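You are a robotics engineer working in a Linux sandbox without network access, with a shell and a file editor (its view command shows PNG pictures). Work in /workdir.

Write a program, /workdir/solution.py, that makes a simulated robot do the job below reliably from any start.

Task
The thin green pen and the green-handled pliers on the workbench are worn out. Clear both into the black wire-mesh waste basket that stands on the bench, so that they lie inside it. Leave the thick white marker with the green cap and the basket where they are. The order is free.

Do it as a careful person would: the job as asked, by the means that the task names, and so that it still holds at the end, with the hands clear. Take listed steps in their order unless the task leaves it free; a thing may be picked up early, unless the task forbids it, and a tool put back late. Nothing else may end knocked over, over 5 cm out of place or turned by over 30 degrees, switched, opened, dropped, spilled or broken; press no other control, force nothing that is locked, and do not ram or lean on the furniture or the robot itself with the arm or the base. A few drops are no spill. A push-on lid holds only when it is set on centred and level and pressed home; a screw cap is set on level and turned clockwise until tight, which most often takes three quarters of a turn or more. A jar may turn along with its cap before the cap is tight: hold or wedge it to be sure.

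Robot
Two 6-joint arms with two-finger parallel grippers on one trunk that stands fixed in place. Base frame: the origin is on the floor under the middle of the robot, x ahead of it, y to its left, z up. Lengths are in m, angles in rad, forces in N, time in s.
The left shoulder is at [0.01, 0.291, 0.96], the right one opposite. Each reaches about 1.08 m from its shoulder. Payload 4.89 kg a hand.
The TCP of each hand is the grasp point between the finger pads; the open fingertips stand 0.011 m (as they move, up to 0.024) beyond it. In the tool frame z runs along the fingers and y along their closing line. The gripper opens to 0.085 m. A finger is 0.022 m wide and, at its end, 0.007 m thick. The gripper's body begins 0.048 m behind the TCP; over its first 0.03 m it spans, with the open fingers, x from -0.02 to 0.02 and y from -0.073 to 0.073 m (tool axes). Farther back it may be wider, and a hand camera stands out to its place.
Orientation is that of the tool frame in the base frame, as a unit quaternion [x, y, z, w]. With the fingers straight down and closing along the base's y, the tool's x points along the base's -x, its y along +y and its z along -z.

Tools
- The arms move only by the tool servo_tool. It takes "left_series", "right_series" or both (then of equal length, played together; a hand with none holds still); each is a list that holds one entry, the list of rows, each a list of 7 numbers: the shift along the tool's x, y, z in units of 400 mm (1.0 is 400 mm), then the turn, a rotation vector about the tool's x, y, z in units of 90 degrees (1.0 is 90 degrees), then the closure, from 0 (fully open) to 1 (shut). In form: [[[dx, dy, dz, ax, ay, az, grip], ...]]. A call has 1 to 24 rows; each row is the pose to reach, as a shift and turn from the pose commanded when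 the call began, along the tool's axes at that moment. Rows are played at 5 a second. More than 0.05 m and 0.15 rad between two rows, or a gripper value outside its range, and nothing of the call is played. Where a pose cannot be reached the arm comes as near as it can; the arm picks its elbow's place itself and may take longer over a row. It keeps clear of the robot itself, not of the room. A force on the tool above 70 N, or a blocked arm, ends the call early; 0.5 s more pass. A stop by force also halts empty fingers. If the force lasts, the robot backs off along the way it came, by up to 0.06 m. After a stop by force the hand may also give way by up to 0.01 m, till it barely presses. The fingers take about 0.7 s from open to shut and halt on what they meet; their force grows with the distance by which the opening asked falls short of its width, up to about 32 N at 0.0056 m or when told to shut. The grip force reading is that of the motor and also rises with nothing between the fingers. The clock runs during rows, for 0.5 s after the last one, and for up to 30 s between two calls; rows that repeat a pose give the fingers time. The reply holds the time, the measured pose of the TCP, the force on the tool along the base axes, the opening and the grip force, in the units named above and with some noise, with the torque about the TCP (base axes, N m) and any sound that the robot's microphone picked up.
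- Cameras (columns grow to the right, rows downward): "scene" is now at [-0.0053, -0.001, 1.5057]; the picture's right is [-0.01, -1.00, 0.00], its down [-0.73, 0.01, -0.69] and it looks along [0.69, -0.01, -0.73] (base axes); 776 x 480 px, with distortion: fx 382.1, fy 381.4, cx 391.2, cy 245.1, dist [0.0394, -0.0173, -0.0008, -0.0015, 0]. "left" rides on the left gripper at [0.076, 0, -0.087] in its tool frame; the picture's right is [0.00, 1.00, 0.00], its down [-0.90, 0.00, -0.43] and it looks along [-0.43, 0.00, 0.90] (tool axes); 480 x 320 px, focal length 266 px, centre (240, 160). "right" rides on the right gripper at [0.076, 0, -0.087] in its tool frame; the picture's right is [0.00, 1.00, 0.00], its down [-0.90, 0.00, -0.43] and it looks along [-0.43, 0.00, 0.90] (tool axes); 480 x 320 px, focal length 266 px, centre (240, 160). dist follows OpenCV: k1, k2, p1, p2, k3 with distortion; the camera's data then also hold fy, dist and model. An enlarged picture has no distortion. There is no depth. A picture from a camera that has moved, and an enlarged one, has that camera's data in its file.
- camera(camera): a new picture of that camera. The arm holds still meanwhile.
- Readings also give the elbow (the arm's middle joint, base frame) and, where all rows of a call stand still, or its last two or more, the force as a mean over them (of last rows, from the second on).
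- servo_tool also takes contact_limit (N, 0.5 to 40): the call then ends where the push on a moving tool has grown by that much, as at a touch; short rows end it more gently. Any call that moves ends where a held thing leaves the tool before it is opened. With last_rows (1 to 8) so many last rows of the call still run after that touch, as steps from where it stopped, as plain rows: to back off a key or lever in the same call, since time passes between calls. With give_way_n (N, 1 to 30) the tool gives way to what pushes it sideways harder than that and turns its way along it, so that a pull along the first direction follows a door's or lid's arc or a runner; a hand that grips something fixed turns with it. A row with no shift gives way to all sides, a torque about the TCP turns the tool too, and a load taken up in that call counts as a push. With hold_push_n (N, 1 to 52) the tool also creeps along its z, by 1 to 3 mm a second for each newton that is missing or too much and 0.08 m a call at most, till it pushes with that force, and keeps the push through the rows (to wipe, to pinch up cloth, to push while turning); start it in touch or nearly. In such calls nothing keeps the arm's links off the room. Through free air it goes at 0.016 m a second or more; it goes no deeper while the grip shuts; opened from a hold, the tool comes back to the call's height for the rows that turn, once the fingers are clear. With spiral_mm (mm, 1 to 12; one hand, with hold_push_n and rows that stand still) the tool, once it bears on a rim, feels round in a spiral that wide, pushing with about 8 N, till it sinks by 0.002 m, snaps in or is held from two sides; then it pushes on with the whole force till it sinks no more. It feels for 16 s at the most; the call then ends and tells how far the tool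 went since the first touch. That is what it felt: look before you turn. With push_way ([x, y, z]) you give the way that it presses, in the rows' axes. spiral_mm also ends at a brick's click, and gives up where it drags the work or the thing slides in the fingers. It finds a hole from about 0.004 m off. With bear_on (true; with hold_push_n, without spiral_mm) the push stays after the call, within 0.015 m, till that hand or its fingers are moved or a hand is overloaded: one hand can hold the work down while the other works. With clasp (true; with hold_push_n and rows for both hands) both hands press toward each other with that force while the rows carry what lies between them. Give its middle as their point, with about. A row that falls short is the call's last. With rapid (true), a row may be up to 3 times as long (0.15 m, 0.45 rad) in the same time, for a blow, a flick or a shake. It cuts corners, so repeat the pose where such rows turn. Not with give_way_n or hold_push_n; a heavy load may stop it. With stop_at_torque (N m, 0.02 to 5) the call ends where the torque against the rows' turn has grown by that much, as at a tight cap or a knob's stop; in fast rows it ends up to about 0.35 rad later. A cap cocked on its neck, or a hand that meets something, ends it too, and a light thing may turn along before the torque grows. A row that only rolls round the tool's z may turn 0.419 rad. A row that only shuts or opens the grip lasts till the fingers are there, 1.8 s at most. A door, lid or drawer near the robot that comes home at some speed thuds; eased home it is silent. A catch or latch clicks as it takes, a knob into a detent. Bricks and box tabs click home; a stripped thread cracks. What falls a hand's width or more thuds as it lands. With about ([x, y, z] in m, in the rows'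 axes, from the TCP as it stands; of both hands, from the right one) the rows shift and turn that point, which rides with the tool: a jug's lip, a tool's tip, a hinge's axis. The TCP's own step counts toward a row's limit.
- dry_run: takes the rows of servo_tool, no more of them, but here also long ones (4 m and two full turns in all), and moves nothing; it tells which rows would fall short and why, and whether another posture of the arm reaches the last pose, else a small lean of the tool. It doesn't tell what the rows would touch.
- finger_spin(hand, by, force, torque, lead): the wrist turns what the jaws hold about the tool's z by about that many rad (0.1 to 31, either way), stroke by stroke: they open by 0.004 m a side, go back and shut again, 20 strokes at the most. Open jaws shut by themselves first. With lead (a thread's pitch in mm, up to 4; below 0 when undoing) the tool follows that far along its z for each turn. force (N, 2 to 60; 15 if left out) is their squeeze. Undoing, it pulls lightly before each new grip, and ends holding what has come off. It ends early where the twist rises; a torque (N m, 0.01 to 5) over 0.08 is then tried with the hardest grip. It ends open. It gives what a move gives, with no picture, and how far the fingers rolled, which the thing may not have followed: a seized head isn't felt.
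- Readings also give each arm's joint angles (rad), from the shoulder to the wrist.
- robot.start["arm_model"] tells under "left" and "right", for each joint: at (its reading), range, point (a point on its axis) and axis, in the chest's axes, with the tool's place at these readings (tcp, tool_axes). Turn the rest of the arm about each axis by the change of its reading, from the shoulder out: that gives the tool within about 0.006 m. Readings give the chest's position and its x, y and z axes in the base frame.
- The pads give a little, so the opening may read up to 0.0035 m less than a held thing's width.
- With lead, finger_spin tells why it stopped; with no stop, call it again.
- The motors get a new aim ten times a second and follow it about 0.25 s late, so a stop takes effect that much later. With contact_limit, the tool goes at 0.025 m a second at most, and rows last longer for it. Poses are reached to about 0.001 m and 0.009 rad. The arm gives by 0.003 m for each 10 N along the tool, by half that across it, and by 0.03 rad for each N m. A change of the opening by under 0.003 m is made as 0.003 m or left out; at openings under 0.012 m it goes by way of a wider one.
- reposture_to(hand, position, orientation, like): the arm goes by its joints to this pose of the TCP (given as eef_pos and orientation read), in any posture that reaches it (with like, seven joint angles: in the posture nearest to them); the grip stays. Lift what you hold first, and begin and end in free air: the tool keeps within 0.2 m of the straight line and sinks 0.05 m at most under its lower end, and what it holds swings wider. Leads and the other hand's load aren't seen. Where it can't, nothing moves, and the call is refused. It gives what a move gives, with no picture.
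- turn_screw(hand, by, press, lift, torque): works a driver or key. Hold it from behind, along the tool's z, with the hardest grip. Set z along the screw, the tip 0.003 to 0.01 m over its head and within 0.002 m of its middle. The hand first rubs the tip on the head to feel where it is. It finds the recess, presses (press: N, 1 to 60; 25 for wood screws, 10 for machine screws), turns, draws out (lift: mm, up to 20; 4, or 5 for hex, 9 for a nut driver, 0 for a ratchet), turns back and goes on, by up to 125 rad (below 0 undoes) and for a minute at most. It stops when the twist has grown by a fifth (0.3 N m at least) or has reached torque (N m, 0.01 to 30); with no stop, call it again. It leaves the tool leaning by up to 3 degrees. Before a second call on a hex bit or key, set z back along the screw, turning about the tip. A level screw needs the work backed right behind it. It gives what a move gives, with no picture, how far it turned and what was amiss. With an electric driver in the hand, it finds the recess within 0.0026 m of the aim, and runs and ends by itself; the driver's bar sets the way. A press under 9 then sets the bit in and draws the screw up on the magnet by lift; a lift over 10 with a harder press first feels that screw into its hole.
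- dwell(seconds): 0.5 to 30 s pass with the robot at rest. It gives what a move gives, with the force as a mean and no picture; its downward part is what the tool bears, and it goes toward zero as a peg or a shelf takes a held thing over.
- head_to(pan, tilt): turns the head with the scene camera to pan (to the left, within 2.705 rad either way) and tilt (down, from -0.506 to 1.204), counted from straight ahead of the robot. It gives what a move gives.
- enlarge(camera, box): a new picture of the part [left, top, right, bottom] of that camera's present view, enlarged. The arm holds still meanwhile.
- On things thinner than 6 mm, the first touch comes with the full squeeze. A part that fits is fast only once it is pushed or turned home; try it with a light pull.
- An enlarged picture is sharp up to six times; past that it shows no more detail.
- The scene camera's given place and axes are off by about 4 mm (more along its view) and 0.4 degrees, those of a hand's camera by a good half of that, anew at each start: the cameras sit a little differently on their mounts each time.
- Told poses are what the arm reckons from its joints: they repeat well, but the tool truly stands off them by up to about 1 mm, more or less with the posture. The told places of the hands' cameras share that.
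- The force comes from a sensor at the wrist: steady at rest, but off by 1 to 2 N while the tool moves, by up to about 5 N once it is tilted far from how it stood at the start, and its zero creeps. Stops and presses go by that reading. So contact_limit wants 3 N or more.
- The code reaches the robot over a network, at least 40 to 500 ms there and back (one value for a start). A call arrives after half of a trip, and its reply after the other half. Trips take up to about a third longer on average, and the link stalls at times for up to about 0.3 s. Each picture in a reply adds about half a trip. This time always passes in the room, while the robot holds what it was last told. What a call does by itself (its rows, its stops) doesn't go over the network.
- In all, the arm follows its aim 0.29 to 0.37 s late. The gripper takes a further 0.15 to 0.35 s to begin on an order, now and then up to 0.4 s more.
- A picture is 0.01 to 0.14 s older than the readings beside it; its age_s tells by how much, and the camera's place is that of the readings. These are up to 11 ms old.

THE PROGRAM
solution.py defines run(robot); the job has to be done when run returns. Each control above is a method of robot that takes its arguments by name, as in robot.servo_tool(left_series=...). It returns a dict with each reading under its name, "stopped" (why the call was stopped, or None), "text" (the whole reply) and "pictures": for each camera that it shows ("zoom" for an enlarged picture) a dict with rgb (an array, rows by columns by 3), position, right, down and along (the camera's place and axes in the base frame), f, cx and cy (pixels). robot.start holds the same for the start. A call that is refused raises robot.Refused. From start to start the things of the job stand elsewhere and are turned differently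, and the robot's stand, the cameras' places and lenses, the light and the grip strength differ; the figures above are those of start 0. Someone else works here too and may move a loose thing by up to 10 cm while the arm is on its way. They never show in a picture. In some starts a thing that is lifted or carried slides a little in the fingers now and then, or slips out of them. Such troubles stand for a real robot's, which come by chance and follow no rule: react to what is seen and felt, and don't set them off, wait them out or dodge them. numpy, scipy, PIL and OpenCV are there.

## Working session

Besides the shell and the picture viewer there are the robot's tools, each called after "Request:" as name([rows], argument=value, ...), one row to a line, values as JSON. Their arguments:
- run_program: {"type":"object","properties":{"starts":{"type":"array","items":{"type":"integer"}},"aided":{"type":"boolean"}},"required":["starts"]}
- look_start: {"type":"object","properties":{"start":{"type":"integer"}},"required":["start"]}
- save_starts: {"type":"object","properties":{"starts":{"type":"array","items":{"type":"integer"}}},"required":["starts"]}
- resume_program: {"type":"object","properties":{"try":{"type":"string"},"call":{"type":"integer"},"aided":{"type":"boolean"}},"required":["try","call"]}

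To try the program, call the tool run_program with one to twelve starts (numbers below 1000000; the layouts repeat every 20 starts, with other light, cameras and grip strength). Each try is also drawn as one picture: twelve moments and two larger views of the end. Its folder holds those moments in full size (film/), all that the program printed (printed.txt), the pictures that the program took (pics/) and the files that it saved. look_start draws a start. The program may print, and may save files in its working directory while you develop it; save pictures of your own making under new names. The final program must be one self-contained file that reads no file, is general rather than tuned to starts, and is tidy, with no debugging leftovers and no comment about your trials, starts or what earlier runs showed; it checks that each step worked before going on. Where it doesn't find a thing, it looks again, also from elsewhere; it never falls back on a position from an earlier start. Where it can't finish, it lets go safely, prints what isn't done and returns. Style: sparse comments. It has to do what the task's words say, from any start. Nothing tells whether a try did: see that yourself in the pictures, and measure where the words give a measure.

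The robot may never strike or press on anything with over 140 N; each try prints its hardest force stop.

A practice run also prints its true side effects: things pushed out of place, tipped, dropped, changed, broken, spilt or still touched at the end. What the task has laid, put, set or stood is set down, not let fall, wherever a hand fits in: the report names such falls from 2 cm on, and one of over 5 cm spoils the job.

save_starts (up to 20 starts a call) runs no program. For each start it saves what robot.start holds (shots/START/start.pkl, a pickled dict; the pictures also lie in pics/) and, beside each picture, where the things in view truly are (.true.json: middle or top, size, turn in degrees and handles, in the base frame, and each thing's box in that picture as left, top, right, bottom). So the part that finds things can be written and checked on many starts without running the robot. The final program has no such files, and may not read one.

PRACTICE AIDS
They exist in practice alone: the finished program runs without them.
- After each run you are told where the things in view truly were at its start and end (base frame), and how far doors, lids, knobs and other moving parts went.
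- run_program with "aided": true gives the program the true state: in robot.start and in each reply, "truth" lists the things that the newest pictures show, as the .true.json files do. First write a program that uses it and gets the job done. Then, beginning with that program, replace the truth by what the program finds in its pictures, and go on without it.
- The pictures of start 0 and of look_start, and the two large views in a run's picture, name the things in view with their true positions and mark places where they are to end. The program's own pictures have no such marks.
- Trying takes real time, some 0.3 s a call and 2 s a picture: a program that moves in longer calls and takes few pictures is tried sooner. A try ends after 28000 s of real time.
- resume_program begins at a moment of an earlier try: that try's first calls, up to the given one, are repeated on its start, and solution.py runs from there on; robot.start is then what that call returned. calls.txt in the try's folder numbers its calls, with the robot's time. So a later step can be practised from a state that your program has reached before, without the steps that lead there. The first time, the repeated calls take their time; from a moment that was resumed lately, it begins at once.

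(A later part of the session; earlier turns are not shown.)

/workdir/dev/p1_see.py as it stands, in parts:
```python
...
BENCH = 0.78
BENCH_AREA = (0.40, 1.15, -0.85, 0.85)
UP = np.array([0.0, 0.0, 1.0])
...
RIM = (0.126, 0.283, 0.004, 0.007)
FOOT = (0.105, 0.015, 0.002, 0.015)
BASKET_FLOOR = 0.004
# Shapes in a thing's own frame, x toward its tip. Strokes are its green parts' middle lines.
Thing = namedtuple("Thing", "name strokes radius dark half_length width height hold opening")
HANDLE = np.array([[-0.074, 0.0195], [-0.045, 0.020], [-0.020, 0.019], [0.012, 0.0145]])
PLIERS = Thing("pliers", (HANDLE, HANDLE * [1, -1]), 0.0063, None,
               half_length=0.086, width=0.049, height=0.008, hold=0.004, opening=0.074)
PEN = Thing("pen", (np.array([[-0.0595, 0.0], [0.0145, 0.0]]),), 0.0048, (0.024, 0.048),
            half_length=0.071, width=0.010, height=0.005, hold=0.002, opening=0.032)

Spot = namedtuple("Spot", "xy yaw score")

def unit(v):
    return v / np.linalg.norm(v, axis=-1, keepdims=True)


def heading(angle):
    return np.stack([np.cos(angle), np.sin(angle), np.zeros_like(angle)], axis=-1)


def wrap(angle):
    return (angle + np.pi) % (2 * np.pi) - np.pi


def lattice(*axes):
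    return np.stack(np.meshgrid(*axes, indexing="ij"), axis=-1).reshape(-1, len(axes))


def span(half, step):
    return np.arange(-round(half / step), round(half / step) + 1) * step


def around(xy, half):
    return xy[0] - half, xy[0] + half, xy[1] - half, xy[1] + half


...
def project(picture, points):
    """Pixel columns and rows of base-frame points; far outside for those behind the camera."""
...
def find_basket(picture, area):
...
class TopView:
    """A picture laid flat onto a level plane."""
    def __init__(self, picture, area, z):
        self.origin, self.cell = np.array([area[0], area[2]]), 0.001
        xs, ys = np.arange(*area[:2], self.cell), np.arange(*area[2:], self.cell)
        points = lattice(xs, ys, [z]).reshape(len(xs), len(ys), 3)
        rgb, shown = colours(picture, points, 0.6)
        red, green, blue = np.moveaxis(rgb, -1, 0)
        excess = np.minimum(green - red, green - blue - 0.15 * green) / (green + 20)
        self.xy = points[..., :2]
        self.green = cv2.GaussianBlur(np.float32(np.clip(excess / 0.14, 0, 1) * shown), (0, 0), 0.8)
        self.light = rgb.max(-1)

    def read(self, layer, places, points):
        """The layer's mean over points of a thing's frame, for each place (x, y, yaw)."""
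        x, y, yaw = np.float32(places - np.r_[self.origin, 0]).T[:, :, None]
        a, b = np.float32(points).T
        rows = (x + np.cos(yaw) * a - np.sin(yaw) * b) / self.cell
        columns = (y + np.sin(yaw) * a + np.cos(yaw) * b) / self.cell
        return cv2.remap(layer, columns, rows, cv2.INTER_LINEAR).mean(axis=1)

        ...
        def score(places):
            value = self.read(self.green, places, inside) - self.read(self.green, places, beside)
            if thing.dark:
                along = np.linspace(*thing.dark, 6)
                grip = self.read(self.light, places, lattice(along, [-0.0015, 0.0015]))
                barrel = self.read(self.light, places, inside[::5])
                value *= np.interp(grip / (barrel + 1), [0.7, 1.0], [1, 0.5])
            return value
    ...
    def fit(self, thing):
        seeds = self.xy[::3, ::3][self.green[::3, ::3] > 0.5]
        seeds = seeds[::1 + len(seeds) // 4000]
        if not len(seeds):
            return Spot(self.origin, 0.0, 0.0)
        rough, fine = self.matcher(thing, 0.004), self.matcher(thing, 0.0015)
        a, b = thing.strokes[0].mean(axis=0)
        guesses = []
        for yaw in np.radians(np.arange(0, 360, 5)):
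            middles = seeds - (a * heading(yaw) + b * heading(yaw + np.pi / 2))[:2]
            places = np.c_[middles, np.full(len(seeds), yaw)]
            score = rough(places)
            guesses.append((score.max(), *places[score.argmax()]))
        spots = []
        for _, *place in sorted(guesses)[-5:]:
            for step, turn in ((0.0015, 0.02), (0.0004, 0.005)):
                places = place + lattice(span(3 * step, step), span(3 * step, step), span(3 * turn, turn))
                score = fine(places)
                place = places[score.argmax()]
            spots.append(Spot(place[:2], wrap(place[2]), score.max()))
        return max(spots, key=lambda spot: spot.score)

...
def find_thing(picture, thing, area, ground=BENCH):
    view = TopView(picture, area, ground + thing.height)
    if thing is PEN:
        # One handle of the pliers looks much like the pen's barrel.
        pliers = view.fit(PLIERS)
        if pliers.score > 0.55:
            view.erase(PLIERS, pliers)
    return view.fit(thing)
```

```bash
cd /workdir; python3 - <<'E'
s=open('dev/p1_see.py').read()
s=s.replace('''Spot = namedtuple("Spot", "xy yaw score")''','''Spot = namedtuple("Spot", "xy yaw score view", defaults=[None])''')
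s=s.replace('''        self.light = rgb.max(-1)
''','''        self.light = rgb.max(-1)
        self.clutter = np.float32(shown & ~((red > green) & (green > blue) & (red > 1.2 * blue)))
''')
s=s.replace("Spot(place[:2], wrap(place[2]), score.max())","Spot(place[:2], wrap(place[2]), score.max(), self)")
s=s.replace('''"name strokes radius dark half_length width height hold opening")''','''"name strokes radius dark half_length width height holds opening")''')
s=s.replace('''half_length=0.086, width=0.049, height=0.008, hold=0.004, opening=0.074)''','''half_length=0.086, width=0.049, height=0.008, holds=(0.004, -0.012), opening=0.074)''')
s=s.replace('''half_length=0.071, width=0.010, height=0.005, hold=0.002, opening=0.032)''','''half_length=0.071, width=0.010, height=0.005, holds=(0.002, 0.02, 0.036, -0.03),
            opening=0.032)''')
s=s.replace("pliers.score > 0.55","pliers.score > THING_SEEN")
s=s.replace('''Spot = namedtuple''','''THING_SEEN = 0.55
BASKET_SEEN = 0.36

Spot = namedtuple''')
open('dev/p1_see.py','w').write(s)
E
cat > dev/p2_arm.py <<'E'


# ---------------------------------------------------------------- arm geometry
# A pose is (x, y, z, yaw, lean x, lean y). With yaw and lean zero the fingers point down and the
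# camera is on the robot's side; the lean points where the wrist leans to.

DOWN = np.diag([-1.0, 1.0, -1.0])
FULL_OPENING = 0.0853
OVER_RIM = BENCH + 0.385
TOOL_LENGTH, WRIST_LENGTH, WRIST_OFFSET, UPPER_ARM, FOREARM = 0.242, 0.1, 0.134, 0.425, 0.392


def make_pose(xy, z, yaw=0.0, lean=(0.0, 0.0)):
    return np.r_[xy, z, yaw, lean]


def shifted(pose, shift):
    return pose + np.r_[shift, 0, 0, 0]


def tool_axes(poses):
    yaw, lean_x, lean_y = np.moveaxis(poses[..., 3:], -1, 0)
    lean = Rotation.from_rotvec(np.stack([-lean_y, lean_x, 0 * yaw], axis=-1))
    return (lean * Rotation.from_rotvec(np.multiply.outer(yaw, UP))).as_matrix() @ DOWN


def tip_reach(opening):
    """How far the fingertips stand beyond the TCP."""
    return np.sqrt(0.0572 ** 2 - (opening / 2 - 0.005) ** 2) - 0.0323


def hand_balls(opening):
    """Balls (x, y, z, radius) in the tool frame that cover the hand and its camera."""
    finger, knuckle = opening / 2, 0.052 + 0.12 * opening
    balls = [(0, 0, z, 0.04) for z in np.arange(-0.11, -0.2, -0.02)]
    balls += [(0.08, 0, -0.099, 0.025), (-0.04, 0, -0.09, 0.02), (-0.04, 0, -0.112, 0.02)]
    for a, b in product((-1, 1), repeat=2):
        balls += [(a * 0.006, b * (finger + 0.003), tip_reach(opening) - 0.005, 0.006),
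                  (a * 0.008, b * (finger + 0.014), -0.025, 0.012),
                  (a * 0.009, b * knuckle, -0.058, 0.013),
                  (a * 0.009, b * knuckle, -0.074, 0.013)]
    return np.array(balls)


def thing_balls(thing, spot, pose):
    """Balls that cover a thing, in the frame of the tool that has taken it at this pose."""
    radius = thing.height
    end, side = thing.half_length - radius, thing.width / 2 - radius
    flat = np.array([(end, 0), (0, side), (0, -side), (-end, side), (-end, -side)])
    axes = tool_axes(pose)
    middle = (np.r_[spot.xy, BENCH + radius] - pose[:3]) @ axes * [1, 0, 1]
    points = middle + flat @ heading(spot.yaw + np.array([0, np.pi / 2])) @ axes
    return np.c_[points, np.full(len(points), radius)]


def to_base(poses, points):
    return poses[:, None, :3] + np.einsum("nij,mj->nmi", tool_axes(poses), points)


class Arm:
    """One arm's reach and its clearance from the basket."""

    def __init__(self, start, side):
        self.side = side
        self.sign = 1 if side == "left" else -1
        self.base = np.add(start["chest position"], start["arm_model"][side]["point"][0])
        self.rest = make_pose((0.5, 0.45 * self.sign), OVER_RIM + 0.03)
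        self.opening = FULL_OPENING
        self.load = None

    def bearing(self, point):
        """The direction of the plane in which the arm bends when its wrist is over the point."""
        x, y = np.moveaxis(point[..., :2] - self.base[:2], -1, 0)
        return np.arctan2(y, x) + self.sign * np.arcsin(np.minimum(WRIST_OFFSET / np.hypot(x, y), 1))

    def links(self, poses):
        """Ball centres and radii that cover wrist and forearm, and which poses can be reached."""
        fingers = tool_axes(poses)[..., 2]
        top = poses[:, :3] - TOOL_LENGTH * fingers
        bearing = self.bearing(top)
        ahead = heading(bearing)
        left = np.cross(UP, ahead)
        corner = top - WRIST_LENGTH * unit(np.cross(fingers, left))
        wrist = corner + self.sign * WRIST_OFFSET * left
        stretch = np.linalg.norm(wrist - self.base, axis=-1)
        cosine = (stretch ** 2 + UPPER_ARM ** 2 - FOREARM ** 2) / (2 * stretch * UPPER_ARM)
        rise = np.arcsin((wrist - self.base)[:, 2] / stretch) + np.arccos(np.clip(cosine, -1, 1))
        elbow = self.base + UPPER_ARM * (np.cos(rise)[:, None] * ahead + np.outer(np.sin(rise), UP))
        inward = -self.sign * 0.016 * left
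        parts = ((top + 0.03 * fingers, top - 0.02 * fingers, 3, 0.048), (top, corner, 5, 0.052),
                 (corner, wrist, 7, 0.047), (wrist + inward, elbow + inward, 16, 0.063))
        centres = np.concatenate([np.linspace(a, b, n, axis=1) for a, b, n, _ in parts], axis=1)
        radii = np.concatenate([np.full(n, radius) for _, _, n, radius in parts])
        reachable = (stretch < UPPER_ARM + FOREARM - 0.018) & (np.abs(poses[:, 3] - bearing) < 2.75)
        return centres, radii, reachable

    def clearance(self, poses, basket, opening=None):
        """The least gap between the basket and arm, hand or load; -1 where out of reach."""
        balls = hand_balls(self.opening if opening is None else opening)
        if self.load is not None:
            balls = np.vstack([balls, self.load])
        centres, radii, reachable = self.links(poses)
        centres = np.concatenate([centres, to_base(poses, balls[:, :3])], axis=1)
        r = np.linalg.norm(centres[..., :2] - basket, axis=-1) - FOOT[0]
        z = centres[..., 2] - BENCH
        flare, height = RIM[0] - FOOT[0], RIM[1] + RIM[3] - RIM[2]
        t = np.clip((r * flare + z * height) / (flare ** 2 + height ** 2), 0, 1)
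        wall = np.interp(t, [0, 1], [FOOT[2], RIM[2]])
        gaps = np.hypot(r - t * flare, z - t * height) - wall - np.r_[radii, balls[:, 3]]
        return np.where(reachable, gaps.min(axis=1), -1.0)

    def way_clearance(self, poses, basket, opening=None):
        steps = np.concatenate([np.linspace(a, b, 30) for a, b in zip(poses, poses[1:])])
        return self.clearance(steps, basket, opening).min()

    def above(self, xy, z=OVER_RIM, yaw=0.0):
        """The most upright pose that reaches the point."""
        back = -heading(self.bearing(np.asarray(xy)))[:2]
        poses = np.array([make_pose(xy, z, yaw, lean * back) for lean in np.arange(0, 0.9, 0.05)])
        reachable = self.links(shifted(poses, 0.015 * UP))[2]
        return poses[reachable.argmax() if reachable.any() else -1]

    def beside(self, pose, basket):
        """A place near the pose where the hand can rise past the basket."""
        away = pose[:2] - basket
        return basket + unit(away) * np.clip(np.linalg.norm(away), 0.27, 0.32)

    def route(self, start, goal, basket):
        """Poses that lead to the goal round the basket, or None."""
        def ways_out(pose):
            if np.linalg.norm(pose[:2] - basket) < FOOT[0]:
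                return [[], [self.above(basket, yaw=pose[3])]]
            xy = self.beside(pose, basket)
            low, high = self.above(xy, pose[2] + 0.02, pose[3]), self.above(xy, yaw=pose[3])
            return [[], [high], [low], [low, high]]

        ways = [a + b + c[::-1] + [goal]
                for a, b, c in product(ways_out(start), ([], [self.rest]), ways_out(goal))]
        ways.sort(key=len)
        at_ends = self.clearance(np.array([start, goal]), basket).min()
        gaps = [self.way_clearance([start] + way, basket) for way in ways]
        enough = min(0.035, max(gaps) - 0.002)
        if enough < min(0.004, at_ends - 0.005):
            return None
        return next(way for way, gap in zip(ways, gaps) if gap >= enough)

    def plan_grasp(self, thing, spot, basket):
        """The cheapest grasp as (cost, gap to the basket, pose with the fingers shut)."""
        play = (thing.opening - thing.width) / 2 - 0.006
        flip, pitch, roll, hold, aside = lattice(
            [0, np.pi], span(0.6, 0.15), span(0.09, 0.045), thing.holds, [-play, 0, play]).T
        along, across = heading(spot.yaw + np.array([0, np.pi / 2]))[:, :2]
        xy = spot.xy + np.outer(hold, along) + np.outer(aside, across)
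        z = BENCH + 0.011 * np.abs(np.sin(pitch)) + thing.opening / 2 * np.abs(roll)
        bearing = self.bearing(spot.xy)
        yaw = bearing + wrap(spot.yaw + flip - bearing)
        poses = np.c_[xy, z, yaw, np.outer(pitch, along) + np.outer(roll, across)]
        fingers = np.c_[tool_axes(poses)[..., 2], np.zeros((len(poses), 3))]
        poses -= tip_reach(thing.width) * fingers
        gap = np.min([self.clearance(poses - back * fingers, basket, thing.opening)
                      for back in (0, HOVER / 2, HOVER)], axis=0)
        reach = thing.opening / 2 + np.array([0.001, 0.005, 0.009])
        prints = lattice(span(0.012, 0.004), np.r_[-reach, reach])
        clutter = spot.view.read(spot.view.clutter, np.c_[xy, yaw], prints)
        cost = (1.5 * np.abs(pitch) + 8 * np.abs(roll) + 30 * np.abs(aside) + 0.2 * np.abs(yaw)
                + 12 * np.abs(hold - thing.holds[0]) + 4 * clutter
                + np.interp(gap, [-1, 0, 0.005, 0.012, 0.035], [100, 8, 3, 0.6, 0])
                + 3 * np.linalg.norm(spot.xy - self.base[:2]))
        best = cost.argmin()
        return cost[best], gap[best], poses[best]

    def plan_release(self, thing, basket):
        """The pose that brings the load lowest in the basket before the wrist nears the rim."""
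        entry = self.above(basket)
        x, y, lean_x, lean_y = lattice(np.arange(-0.05, 0.031, 0.01), span(0.03, 0.01),
                                       np.arange(-0.2, 0.46, 0.05), span(0.1, 0.1)).T
        poses = np.c_[basket + np.c_[x, y], np.full(len(x), BENCH + 0.2), 0 * x, lean_x, lean_y]
        poses = poses[self.clearance(poses, basket, thing.opening) > BASKET_GAP]
        for step in (0.064, 0.032, 0.016, 0.008, 0.004, 0.002):
            lower = shifted(poses, -step * UP)
            free = self.clearance(lower, basket, thing.opening) > BASKET_GAP
            poses[free] = lower[free]
        load = to_base(poses, self.load[:, :3])
        own_side = self.sign * (load[..., 1].mean(axis=1) - basket[1])
        cost = load[..., 2].min(axis=1) + load[..., 2].mean(axis=1) - 0.3 * own_side
        for pose in poses[np.argsort(cost)]:
            if self.way_clearance([entry, pose], basket, thing.opening) > BASKET_GAP - 0.001:
                return pose
        return None
E
sed -i 's/^OVER_RIM = BENCH + 0.385/OVER_RIM = BENCH + 0.385\nHOVER = 0.075\nBASKET_GAP = 0.012/' dev/p2_arm.py
cat > dev/p3_job.py <<'E'


# ---------------------------------------------------------------- the job

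class Trouble(Exception):
    """A step did not work out."""


class Job:
    def __init__(self, robot):
        self.robot = robot
        self.readings = robot.start
        self.arms = [Arm(robot.start, side) for side in ("left", "right")]
        self.basket = None
        self.basket_from_head = None

    # -- moving

    def pose(self, arm):
        position = np.array(self.readings[f"{arm.side}_eef_pos"])
        axes = Rotation.from_quat(self.readings[f"{arm.side}_orientation"]).as_matrix()
        lean = -axes[:2, 2] / np.sinc(np.arccos(min(-axes[2, 2], 1)) / np.pi)
        turn = tool_axes(make_pose((0, 0), 0, 0, lean)).T @ axes
        bearing = arm.bearing(position)
        return np.r_[position, bearing + wrap(np.arctan2(turn[0, 1], turn[0, 0]) - bearing), lean]

    def width(self, arm):
        return self.readings[f"{arm.side}_gripper_width"]

    def play(self, arm, poses, **options):
        here = self.pose(arm)
        axes = tool_axes(here)
        shifts = (poses[:, :3] - here[:3]) @ axes / 0.4
        turns = Rotation.from_matrix(axes.T @ tool_axes(poses)).as_rotvec() / (np.pi / 2)
        closure = 1.0 if arm.load is not None else np.clip(1 - arm.opening / FULL_OPENING, 0, 1)
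        rows = np.c_[shifts, turns, np.full(len(poses), closure)].tolist()
        self.readings = self.robot.servo_tool(**{f"{arm.side}_series": [rows]}, **options)

    def move(self, arm, goal, step=0.045):
        """Goes straight to the pose, easing in and out."""
        while True:
            here = self.pose(arm)
            change = goal - here
            rows = np.pi / 2 * max(np.linalg.norm(change[:3]) / step, np.linalg.norm(change[3:]) / 0.14)
            parts = max(1, np.ceil(rows / 23))
            count = max(1, int(np.ceil(rows / parts)))
            eased = (1 - np.cos(np.pi * np.r_[1:count + 1, count] / count)) / 2
            self.play(arm, here + np.outer(eased / parts, change))
            if self.readings["stopped"]:
                raise Trouble(self.readings["stopped"])
            if parts == 1:
                break
        if np.linalg.norm(self.pose(arm)[:3] - goal[:3]) > 0.015:
            raise Trouble(f"the {arm.side} hand fell short of its aim")

    def feel(self, arm, goal):
        """Creeps toward the pose; tells whether a touch ended the way."""
        here = self.pose(arm)
        count = int(np.clip(np.linalg.norm(goal[:3] - here[:3]) / 0.003, 1, 24))
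        self.play(arm, np.linspace(here, goal, count + 1)[1:], contact_limit=4.5)
        return bool(self.readings["stopped"])

    def travel(self, arm, goal):
        way = arm.route(self.pose(arm), goal, self.basket)
        if way is None:
            raise Trouble("no clear way round the basket")
        for pose in way:
            self.move(arm, pose)

    def work_fingers(self, arm):
        for _ in range(3):
            before = self.width(arm)
            self.play(arm, np.tile(self.pose(arm), (2, 1)))
            if abs(self.width(arm) - before) < 0.001:
                break

    def open(self, arm, opening):
        arm.load, arm.opening = None, opening
        self.work_fingers(arm)

    def back_off(self, arm, distance=HOVER):
        here = self.pose(arm)
        self.move(arm, shifted(here, -distance * tool_axes(here)[:, 2]), step=0.02)

    def retire(self, arm):
        if self.pose(arm)[2] < BENCH + 0.07:
            self.back_off(arm)
        if np.linalg.norm(self.pose(arm) - arm.rest) > 0.03:
            self.travel(arm, arm.rest)

    # -- looking

    def picture(self, camera):
        return self.robot.camera(camera=camera)["pictures"][camera]

    def close_up(self, camera, picture, area):
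        u, v = project(picture, lattice(area[:2], area[2:], [BENCH]))
        height, width = picture["rgb"].shape[:2]
        box = np.clip([u.min(), v.min(), u.max(), v.max()], 0, [width, height] * 2).astype(int)
        if min(box[2:] - box[:2]) < 30:
            return picture
        return self.robot.enlarge(camera=camera, box=box.tolist())["pictures"]["zoom"]

    def locate_basket(self):
        for pan, tilt in ((0.0, 0.75), (0.25, 0.6), (-0.25, 0.6), (0.0, 0.9)):
            self.readings = self.robot.head_to(pan=pan, tilt=tilt)
            spot = find_basket(self.picture("scene"), BENCH_AREA)
            print("DBG basket", spot[:3])
            if spot.score > BASKET_SEEN:
                self.basket = self.basket_from_head = spot.xy
                return
        for arm in self.arms:
            self.move(arm, make_pose((0.6, 0.1 * arm.sign), OVER_RIM + 0.1))
            spot = find_basket(self.picture(arm.side), BENCH_AREA)
            self.move(arm, arm.rest)
            if spot.score > BASKET_SEEN:
                self.basket = self.basket_from_head = spot.xy
                return
        raise Trouble("the basket was not found")

    def watch_basket(self):
        """Follows the basket with the head camera; tells whether it has been moved."""
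        spot = find_basket(self.picture("scene"), around(self.basket_from_head, 0.14))
        print("DBG watch", spot[:3])
        if spot.score < BASKET_SEEN or np.linalg.norm(spot.xy - self.basket_from_head) < 0.008:
            return False
        self.basket = self.basket_from_head = spot.xy
        return True

    def centre_over_basket(self, arm):
        """Brings the hand over the basket and measures the basket's place with the hand camera."""
        for _ in range(4):
            self.travel(arm, arm.above(self.basket))
            spot = find_basket(self.picture(arm.side), around(self.basket, 0.14))
            print("DBG over", spot[:3])
            if spot.score < BASKET_SEEN:
                self.watch_basket()
                continue
            shift, self.basket = np.linalg.norm(spot.xy - self.basket), spot.xy
            if shift < 0.03:
                return
        raise Trouble("the basket does not show under the hand")

    def in_basket(self, spot):
        return np.linalg.norm(spot.xy - self.basket) < FOOT[0] - 0.015

    def look_into_basket(self, arm, thing):
        area = around(self.basket, 0.12)
        picture = self.close_up(arm.side, self.picture(arm.side), area)
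        spot = find_thing(picture, thing, area, BENCH + BASKET_FLOOR)
        print("DBG inside", thing.name, spot[:3])
        return spot.score > THING_SEEN_INSIDE and self.in_basket(spot)

    def search(self, thing):
        """Looks over the bench with the head camera, then with the hands from several places."""
        for arm in self.arms:
            self.retire(arm)
        self.watch_basket()
        scene = self.picture("scene")
        areas = [(*BENCH_AREA[:2], y - 0.34, y + 0.34) for y in (-0.48, 0.0, 0.48)]
        spot = max((find_thing(self.close_up("scene", scene, area), thing, area) for area in areas),
                   key=lambda spot: spot.score)
        print("DBG search", thing.name, spot[:3])
        if spot.score > THING_SEEN:
            return spot
        for arm in self.arms:
            for x, y in ((0.65, 0.5), (0.85, 0.45), (0.8, 0.15), (0.6, 0.15)):
                self.travel(arm, arm.above((x, y * arm.sign)))
                spot = find_thing(self.picture(arm.side), thing, BENCH_AREA)
                print("DBG sweep", thing.name, spot[:3])
                if spot.score > THING_SEEN:
                    return spot
            self.retire(arm)
        return None

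    # -- handling

    def check_hold(self, arm, thing):
        if not 0.6 * thing.width < self.width(arm) < thing.width + 0.006:
            raise Trouble(f"no hold on the {thing.name}")

    def choose_arm(self, thing, spot):
        arm = min(self.arms, key=lambda arm: arm.plan_grasp(thing, spot, self.basket)[0])
        for other in self.arms:
            if other is not arm:
                self.retire(other)
        return arm

    def hover(self, arm, thing, spot):
        """Brings the open hand over the thing until a close look agrees with the aim."""
        arm.opening = thing.opening
        measured = False
        for _ in range(6):
            _, gap, grasp = arm.plan_grasp(thing, spot, self.basket)
            print("DBG plan", round(gap, 4), grasp.round(3))
            if gap < 0.03 and not measured:
                self.centre_over_basket(arm)
                measured = True
            elif gap < 0.003:
                raise Trouble(f"no room to grip the {thing.name}")
            else:
                self.travel(arm, shifted(grasp, -HOVER * tool_axes(grasp)[:, 2]))
                measured &= not self.watch_basket()
            seen = find_thing(self.picture(arm.side), thing, around(spot.xy, 0.22))
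            print("DBG hover", seen[:3])
            if seen.score < THING_SEEN:
                if self.pose(arm)[2] < BENCH + 0.2:
                    raise Trouble(f"lost sight of the {thing.name}")
                continue
            spot = seen
            _, gap, grasp = arm.plan_grasp(thing, spot, self.basket)
            change = shifted(grasp, -HOVER * tool_axes(grasp)[:, 2]) - self.pose(arm)
            if (gap > (0.003 if measured else 0.025) and np.linalg.norm(change[:3]) < 0.035
                    and np.linalg.norm(change[3:]) < 0.25):
                return spot, grasp
        raise Trouble(f"could not line up with the {thing.name}")

    def pick(self, arm, thing, spot):
        spot, grasp = self.hover(arm, thing, spot)
        fingers = tool_axes(grasp)[:, 2]
        growth = tip_reach(thing.width) - tip_reach(thing.opening)
        touch = shifted(grasp, growth * fingers)
        self.move(arm, shifted(touch, -0.024 * fingers), step=0.025)
        if not self.feel(arm, shifted(touch, 0.008 * fingers)):
            raise Trouble("the fingers did not meet the bench")
        early = self.pose(arm)[2] - touch[2]
        print("DBG touch", round(early, 4), self.readings["time_s"])
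        # The fingers grow longer as they shut, so they first give way by that much.
        grasp = shifted(grasp, (early + 0.001) * UP)
        self.move(arm, grasp)
        arm.load = thing_balls(thing, spot, grasp)
        self.work_fingers(arm)
        print("DBG grip", self.width(arm), (self.pose(arm) - grasp).round(4), self.readings[f"{arm.side}_contact_force"])
        self.check_hold(arm, thing)
        self.back_off(arm, 0.055)
        self.check_hold(arm, thing)

    def deposit(self, arm, thing):
        self.watch_basket()
        here = self.pose(arm)
        xy = self.basket + [0.0, 0.25 * arm.sign]
        for z in (here[2], OVER_RIM):
            self.travel(arm, arm.above(xy, z))
            self.check_hold(arm, thing)
        self.centre_over_basket(arm)
        self.check_hold(arm, thing)
        release = arm.plan_release(thing, self.basket)
        if release is None:
            raise Trouble("the hand does not fit into the basket")
        print("DBG release", release.round(3), to_base(release[None], arm.load[:, :3])[0, :, 2].round(3))
        entry = arm.above(self.basket)
        self.move(arm, entry)
        self.move(arm, entry + 0.85 * (release - entry), step=0.03)
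        self.feel(arm, release)
        print("DBG low", self.readings["stopped"], self.width(arm), self.readings["time_s"])
        self.open(arm, thing.opening)
        self.move(arm, entry, step=0.03)

    def let_go(self, arm, thing):
        """Empties the hand: a load that is still up in the air is first lowered."""
        if arm.load is None:
            return
        here = self.pose(arm)
        if self.width(arm) > 0.004 and here[2] > BENCH + 0.045:
            inside = np.linalg.norm(here[:2] - self.basket) < FOOT[0] and here[2] < BENCH + RIM[1]
            if not inside:
                low = arm.above(self.basket + [0.0, 0.25 * arm.sign], BENCH + 0.09)
                self.travel(arm, low)
                self.feel(arm, shifted(low, -0.075 * UP))
        self.open(arm, max(thing.opening, min(self.width(arm) + 0.015, FULL_OPENING)))

    def clear_away(self, thing):
        for _ in range(7):
            arm = None
            try:
                spot = self.search(thing)
                if spot is None:
                    print(f"Cannot find the {thing.name}.")
                    return False
                arm = self.choose_arm(thing, spot)
                if self.in_basket(spot):
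                    self.centre_over_basket(arm)
                else:
                    self.pick(arm, thing, spot)
                    self.deposit(arm, thing)
                if self.look_into_basket(arm, thing):
                    return True
            except (Trouble, self.robot.Refused) as trouble:
                print(f"Trouble with the {thing.name}: {trouble}")
                print("DBG at", self.readings["time_s"], arm and self.pose(arm).round(3))
                if arm is not None:
                    self.let_go(arm, thing)
        return False


def run(robot):
    job = Job(robot)
    cleared = []
    try:
        for arm in job.arms:
            job.move(arm, arm.rest)
        job.locate_basket()
        for thing in (PLIERS, PEN):
            if job.clear_away(thing):
                cleared.append(thing.name)
        for arm in job.arms:
            job.retire(arm)
    except (Trouble, robot.Refused) as trouble:
        print(f"Stopping: {trouble}")
    for thing in (PLIERS, PEN):
        print(f"{thing.name}: " + ("in the basket" if thing.name in cleared else "NOT DONE"))
E
sed -i 's/^THING_SEEN = 0.55/THING_SEEN = 0.55\nTHING_SEEN_INSIDE = 0.35/' dev/p1_see.py
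python3 - <<'E'
s=open('/workdir/dev/p3_job.py').read()
s=s.replace('''[rows]}, **options)
''','''[rows]}, **options)
        print("DBG note", self.readings["time_s"], n) if (n := [l for l in self.readings["text"].split("\\n") if ":" not in l]) else 0
''')
s=s.replace('''        return self.robot.camera(camera=camera)["pictures"][camera]''','''        print("DBG truth", camera, self.readings["time_s"], [(t["name"][:6], t["centre"], t["yaw"], t["tilt"]) for t in self.robot.camera(camera=camera)["truth"] if t["name"] in ("pen", "pliers", "waste paper basket")]) if "truth" in self.robot.start else 0
        return self.robot.camera(camera=camera)["pictures"][camera]''')
open('/workdir/dev/p3_job.py','w').write(s)
E
cat > dev/build.sh <<'E'
cd /workdir; cat dev/p1_see.py dev/p2_arm.py dev/p3_job.py > solution.py
if [ "$1" = clean ]; then sed -i '/"DBG/d' solution.py; fi
python3 -c "import solution"; rm -rf __pycache__
E
sh dev/build.sh
cat > dev/t2.py <<'E'
import sys,json,pickle,time; sys.path.insert(0,'.')
from solution import *
np.set_printoptions(suppress=True,linewidth=200)
for i in range(20):
    s=pickle.load(open(f'shots/{i}/start.pkl','rb')); T={t['name']:t for t in json.load(open(f'shots/{i}/pics/000_scene.true.json'))['things']}
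    b=np.array(T['waste paper basket']['centre'][:2])
    for th,side in ((PLIERS,'left'),(PEN,'right')):
        a=Arm(s,side); v=TopView(s['pictures']['scene'],(0,.01,0,.01),.78); y=np.radians(T[th.name]['yaw'])
        sp=Spot(np.array(T[th.name]['centre'][:2])+(.007 if th is PLIERS else 0)*heading(y+np.pi/2)[:2],y,1,v)
        t=time.time(); c,gap,g=a.plan_grasp(th,sp,b); a.opening=th.opening
        w=a.route(a.rest,shifted(g,-HOVER*tool_axes(g)[:,2]),b)
        a.load=thing_balls(th,sp,g); r=a.plan_release(th,b); l=to_base(r[None],a.load[:,:3])[0,:,2]-th.height-.784
        print(i,th.name,round(gap,3),g.round(2),len(w),'rel',(r-np.r_[b,0,0,0,0]).round(3),l.min().round(3),l[1].round(3),round(time.time()-t,1))
E
python3 dev/t2.py
```

```text
0 pliers 0.18 [ 0.71  0.34  0.8   0.05  0.   -0.  ] 1 rel [-0.01   0.02   0.876  0.     0.3    0.   ] 0.047 0.07 0.1
0 pen 0.169 [ 0.6  -0.38  0.8   1.52  0.   -0.  ] 1 rel [-0.01  -0.03   0.872  0.     0.3    0.   ] 0.044 0.063 0.2
1 pliers 0.185 [ 0.78  0.43  0.8  -0.33  0.    0.  ] 1 rel [0.    0.01  0.876 0.    0.25  0.1  ] 0.053 0.07 0.1
1 pen 0.042 [ 0.75 -0.17  0.8   1.71 -0.    0.  ] 1 rel [-0.01  -0.02   0.878  0.     0.2   -0.1  ] 0.057 0.07 0.1
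2 pliers 0.149 [ 0.66  0.41  0.8   1.26  0.   -0.  ] 1 rel [-0.01   0.01   0.876  0.     0.3    0.1  ] 0.045 0.072 0.1
2 pen 0.072 [ 0.65 -0.2   0.8  -0.63  0.    0.  ] 1 rel [-0.01  -0.03   0.872  0.     0.3    0.   ] 0.045 0.065 0.1
3 pliers 0.294 [0.64 0.45 0.8  1.2  0.   0.  ] 1 rel [0.    0.01  0.876 0.    0.25  0.1  ] 0.053 0.07 0.1
3 pen 0.154 [ 0.62 -0.41  0.8  -1.55 -0.    0.  ] 1 rel [-0.02  -0.02   0.872  0.     0.3   -0.1  ] 0.044 0.063 0.2
4 pliers 0.015 [ 0.77  0.19  0.8   0.    0.3  -0.  ] 1 rel [0.01  0.02  0.884 0.    0.1   0.   ] 0.057 0.073 0.1
4 pen 0.074 [ 0.69 -0.25  0.8   0.87  0.    0.  ] 1 rel [-0.01  -0.03   0.872  0.     0.3    0.   ] 0.045 0.065 0.1
5 pliers 0.235 [ 0.59  0.36  0.8  -1.15  0.    0.  ] 1 rel [0.01  0.02  0.878 0.    0.2   0.   ] 0.058 0.074 0.1
5 pen 0.052 [ 0.59 -0.3   0.8  -1.31 -0.    0.  ] 1 rel [-0.02  -0.03   0.872  0.     0.3    0.   ] 0.044 0.063 0.2
6 pliers 0.102 [0.66 0.31 0.8  0.91 0.   0.  ] 1 rel [0.    0.01  0.876 0.    0.25  0.1  ] 0.053 0.07 0.1
6 pen 0.038 [ 0.59 -0.2   0.8   0.75  0.    0.  ] 1 rel [-0.01  -0.03   0.872  0.     0.3    0.   ] 0.045 0.065 0.2
7 pliers 0.216 [ 0.74  0.45  0.8   0.28  0.   -0.  ] 1 rel [-0.01   0.01   0.876  0.     0.3    0.1  ] 0.045 0.072 0.1
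7 pen 0.176 [ 0.81 -0.32  0.8  -0.07  0.    0.  ] 1 rel [-0.01  -0.03   0.872  0.     0.25   0.   ] 0.048 0.064 0.2
8 pliers 0.066 [ 0.68  0.26  0.8   0.21  0.   -0.  ] 1 rel [-0.01   0.02   0.876  0.     0.3    0.   ] 0.047 0.07 0.1
8 pen 0.039 [ 0.63 -0.22  0.8   1.48  0.   -0.  ] 1 rel [-0.02  -0.03   0.872  0.     0.3    0.   ] 0.044 0.063 0.2
9 pliers 0.261 [ 0.64  0.45  0.8   0.47  0.   -0.  ] 1 rel [-0.01   0.02   0.876  0.     0.3    0.   ] 0.047 0.07 0.1
9 pen 0.046 [ 0.71 -0.23  0.8   1.64  0.    0.  ] 1 rel [-0.02  -0.03   0.872  0.     0.3    0.   ] 0.044 0.063 0.2
10 pliers 0.015 [ 0.68  0.26  0.8   0.05  0.   -0.  ] 1 rel [-0.01   0.01   0.876  0.     0.3    0.1  ] 0.045 0.072 0.1
10 pen 0.203 [ 0.86 -0.34  0.8   0.23  0.   -0.  ] 1 rel [-0.01  -0.03   0.872  0.     0.3    0.   ] 0.044 0.063 0.2
11 pliers 0.274 [ 0.77  0.42  0.8  -1.31  0.    0.  ] 1 rel [0.01  0.02  0.878 0.    0.2   0.   ] 0.058 0.074 0.1
11 pen 0.064 [ 0.6  -0.29  0.8   0.24  0.    0.  ] 1 rel [-0.01  -0.03   0.872  0.     0.3    0.   ] 0.045 0.065 0.2
12 pliers 0.143 [ 0.71  0.38  0.8  -0.63 -0.    0.  ] 1 rel [-0.01   0.01   0.876  0.     0.3    0.1  ] 0.045 0.072 0.1
12 pen 0.072 [ 0.67 -0.2   0.8   0.89  0.    0.  ] 1 rel [-0.01  -0.03   0.872  0.     0.3    0.   ] 0.045 0.065 0.2
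13 pliers 0.267 [0.79 0.47 0.8  0.03 0.   0.  ] 1 rel [0.    0.01  0.878 0.    0.2   0.1  ] 0.058 0.072 0.1
13 pen 0.041 [ 0.82 -0.23  0.81 -0.77  0.11 -0.1 ] 1 rel [-0.01  -0.03   0.872  0.     0.25   0.   ] 0.055 0.062 0.1
14 pliers 0.228 [ 0.78  0.43  0.8  -1.33 -0.    0.  ] 1 rel [-0.01   0.01   0.876  0.     0.3    0.1  ] 0.045 0.072 0.1
14 pen 0.206 [ 0.91 -0.39  0.8   0.47  0.   -0.  ] 1 rel [-0.02  -0.03   0.872  0.     0.3    0.   ] 0.044 0.063 0.1
15 pliers 0.266 [ 0.69  0.52  0.8  -0.05  0.    0.  ] 1 rel [0.    0.01  0.876 0.    0.25  0.1  ] 0.053 0.07 0.1
15 pen 0.045 [ 0.73 -0.18  0.8   1.41  0.    0.  ] 1 rel [-0.01  -0.03   0.872  0.     0.3    0.   ] 0.045 0.065 0.2
16 pliers 0.181 [ 0.81  0.37  0.8  -1.54 -0.    0.  ] 1 rel [-0.01   0.01   0.876  0.     0.3    0.1  ] 0.045 0.072 0.1
16 pen 0.087 [ 0.74 -0.27  0.8   0.54  0.    0.  ] 1 rel [-0.01  -0.03   0.872  0.     0.3    0.   ] 0.045 0.065 0.1
17 pliers 0.135 [ 0.72  0.32  0.8  -0.59  0.    0.  ] 1 rel [0.    0.01  0.876 0.    0.25  0.1  ] 0.053 0.07 0.1
17 pen 0.186 [ 0.71 -0.38  0.8  -0.05  0.    0.  ] 1 rel [-0.01  -0.03   0.872  0.     0.3    0.   ] 0.045 0.065 0.1
18 pliers 0.28 [ 0.67  0.47  0.8  -1.36  0.    0.  ] 1 rel [0.    0.01  0.876 0.    0.25  0.1  ] 0.053 0.07 0.1
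18 pen 0.12 [ 0.73 -0.31  0.8   0.37  0.   -0.  ] 1 rel [-0.02  -0.03   0.872  0.     0.3    0.   ] 0.044 0.063 0.1
19 pliers 0.234 [ 0.67  0.47  0.8  -1.38  0.    0.  ] 1 rel [0.    0.01  0.876 0.    0.25  0.1  ] 0.053 0.07 0.1
19 pen 0.245 [ 0.91 -0.38  0.8   0.14  0.   -0.  ] 1 rel [-0.01  -0.03   0.872  0.     0.3    0.   ] 0.044 0.063 0.1
```

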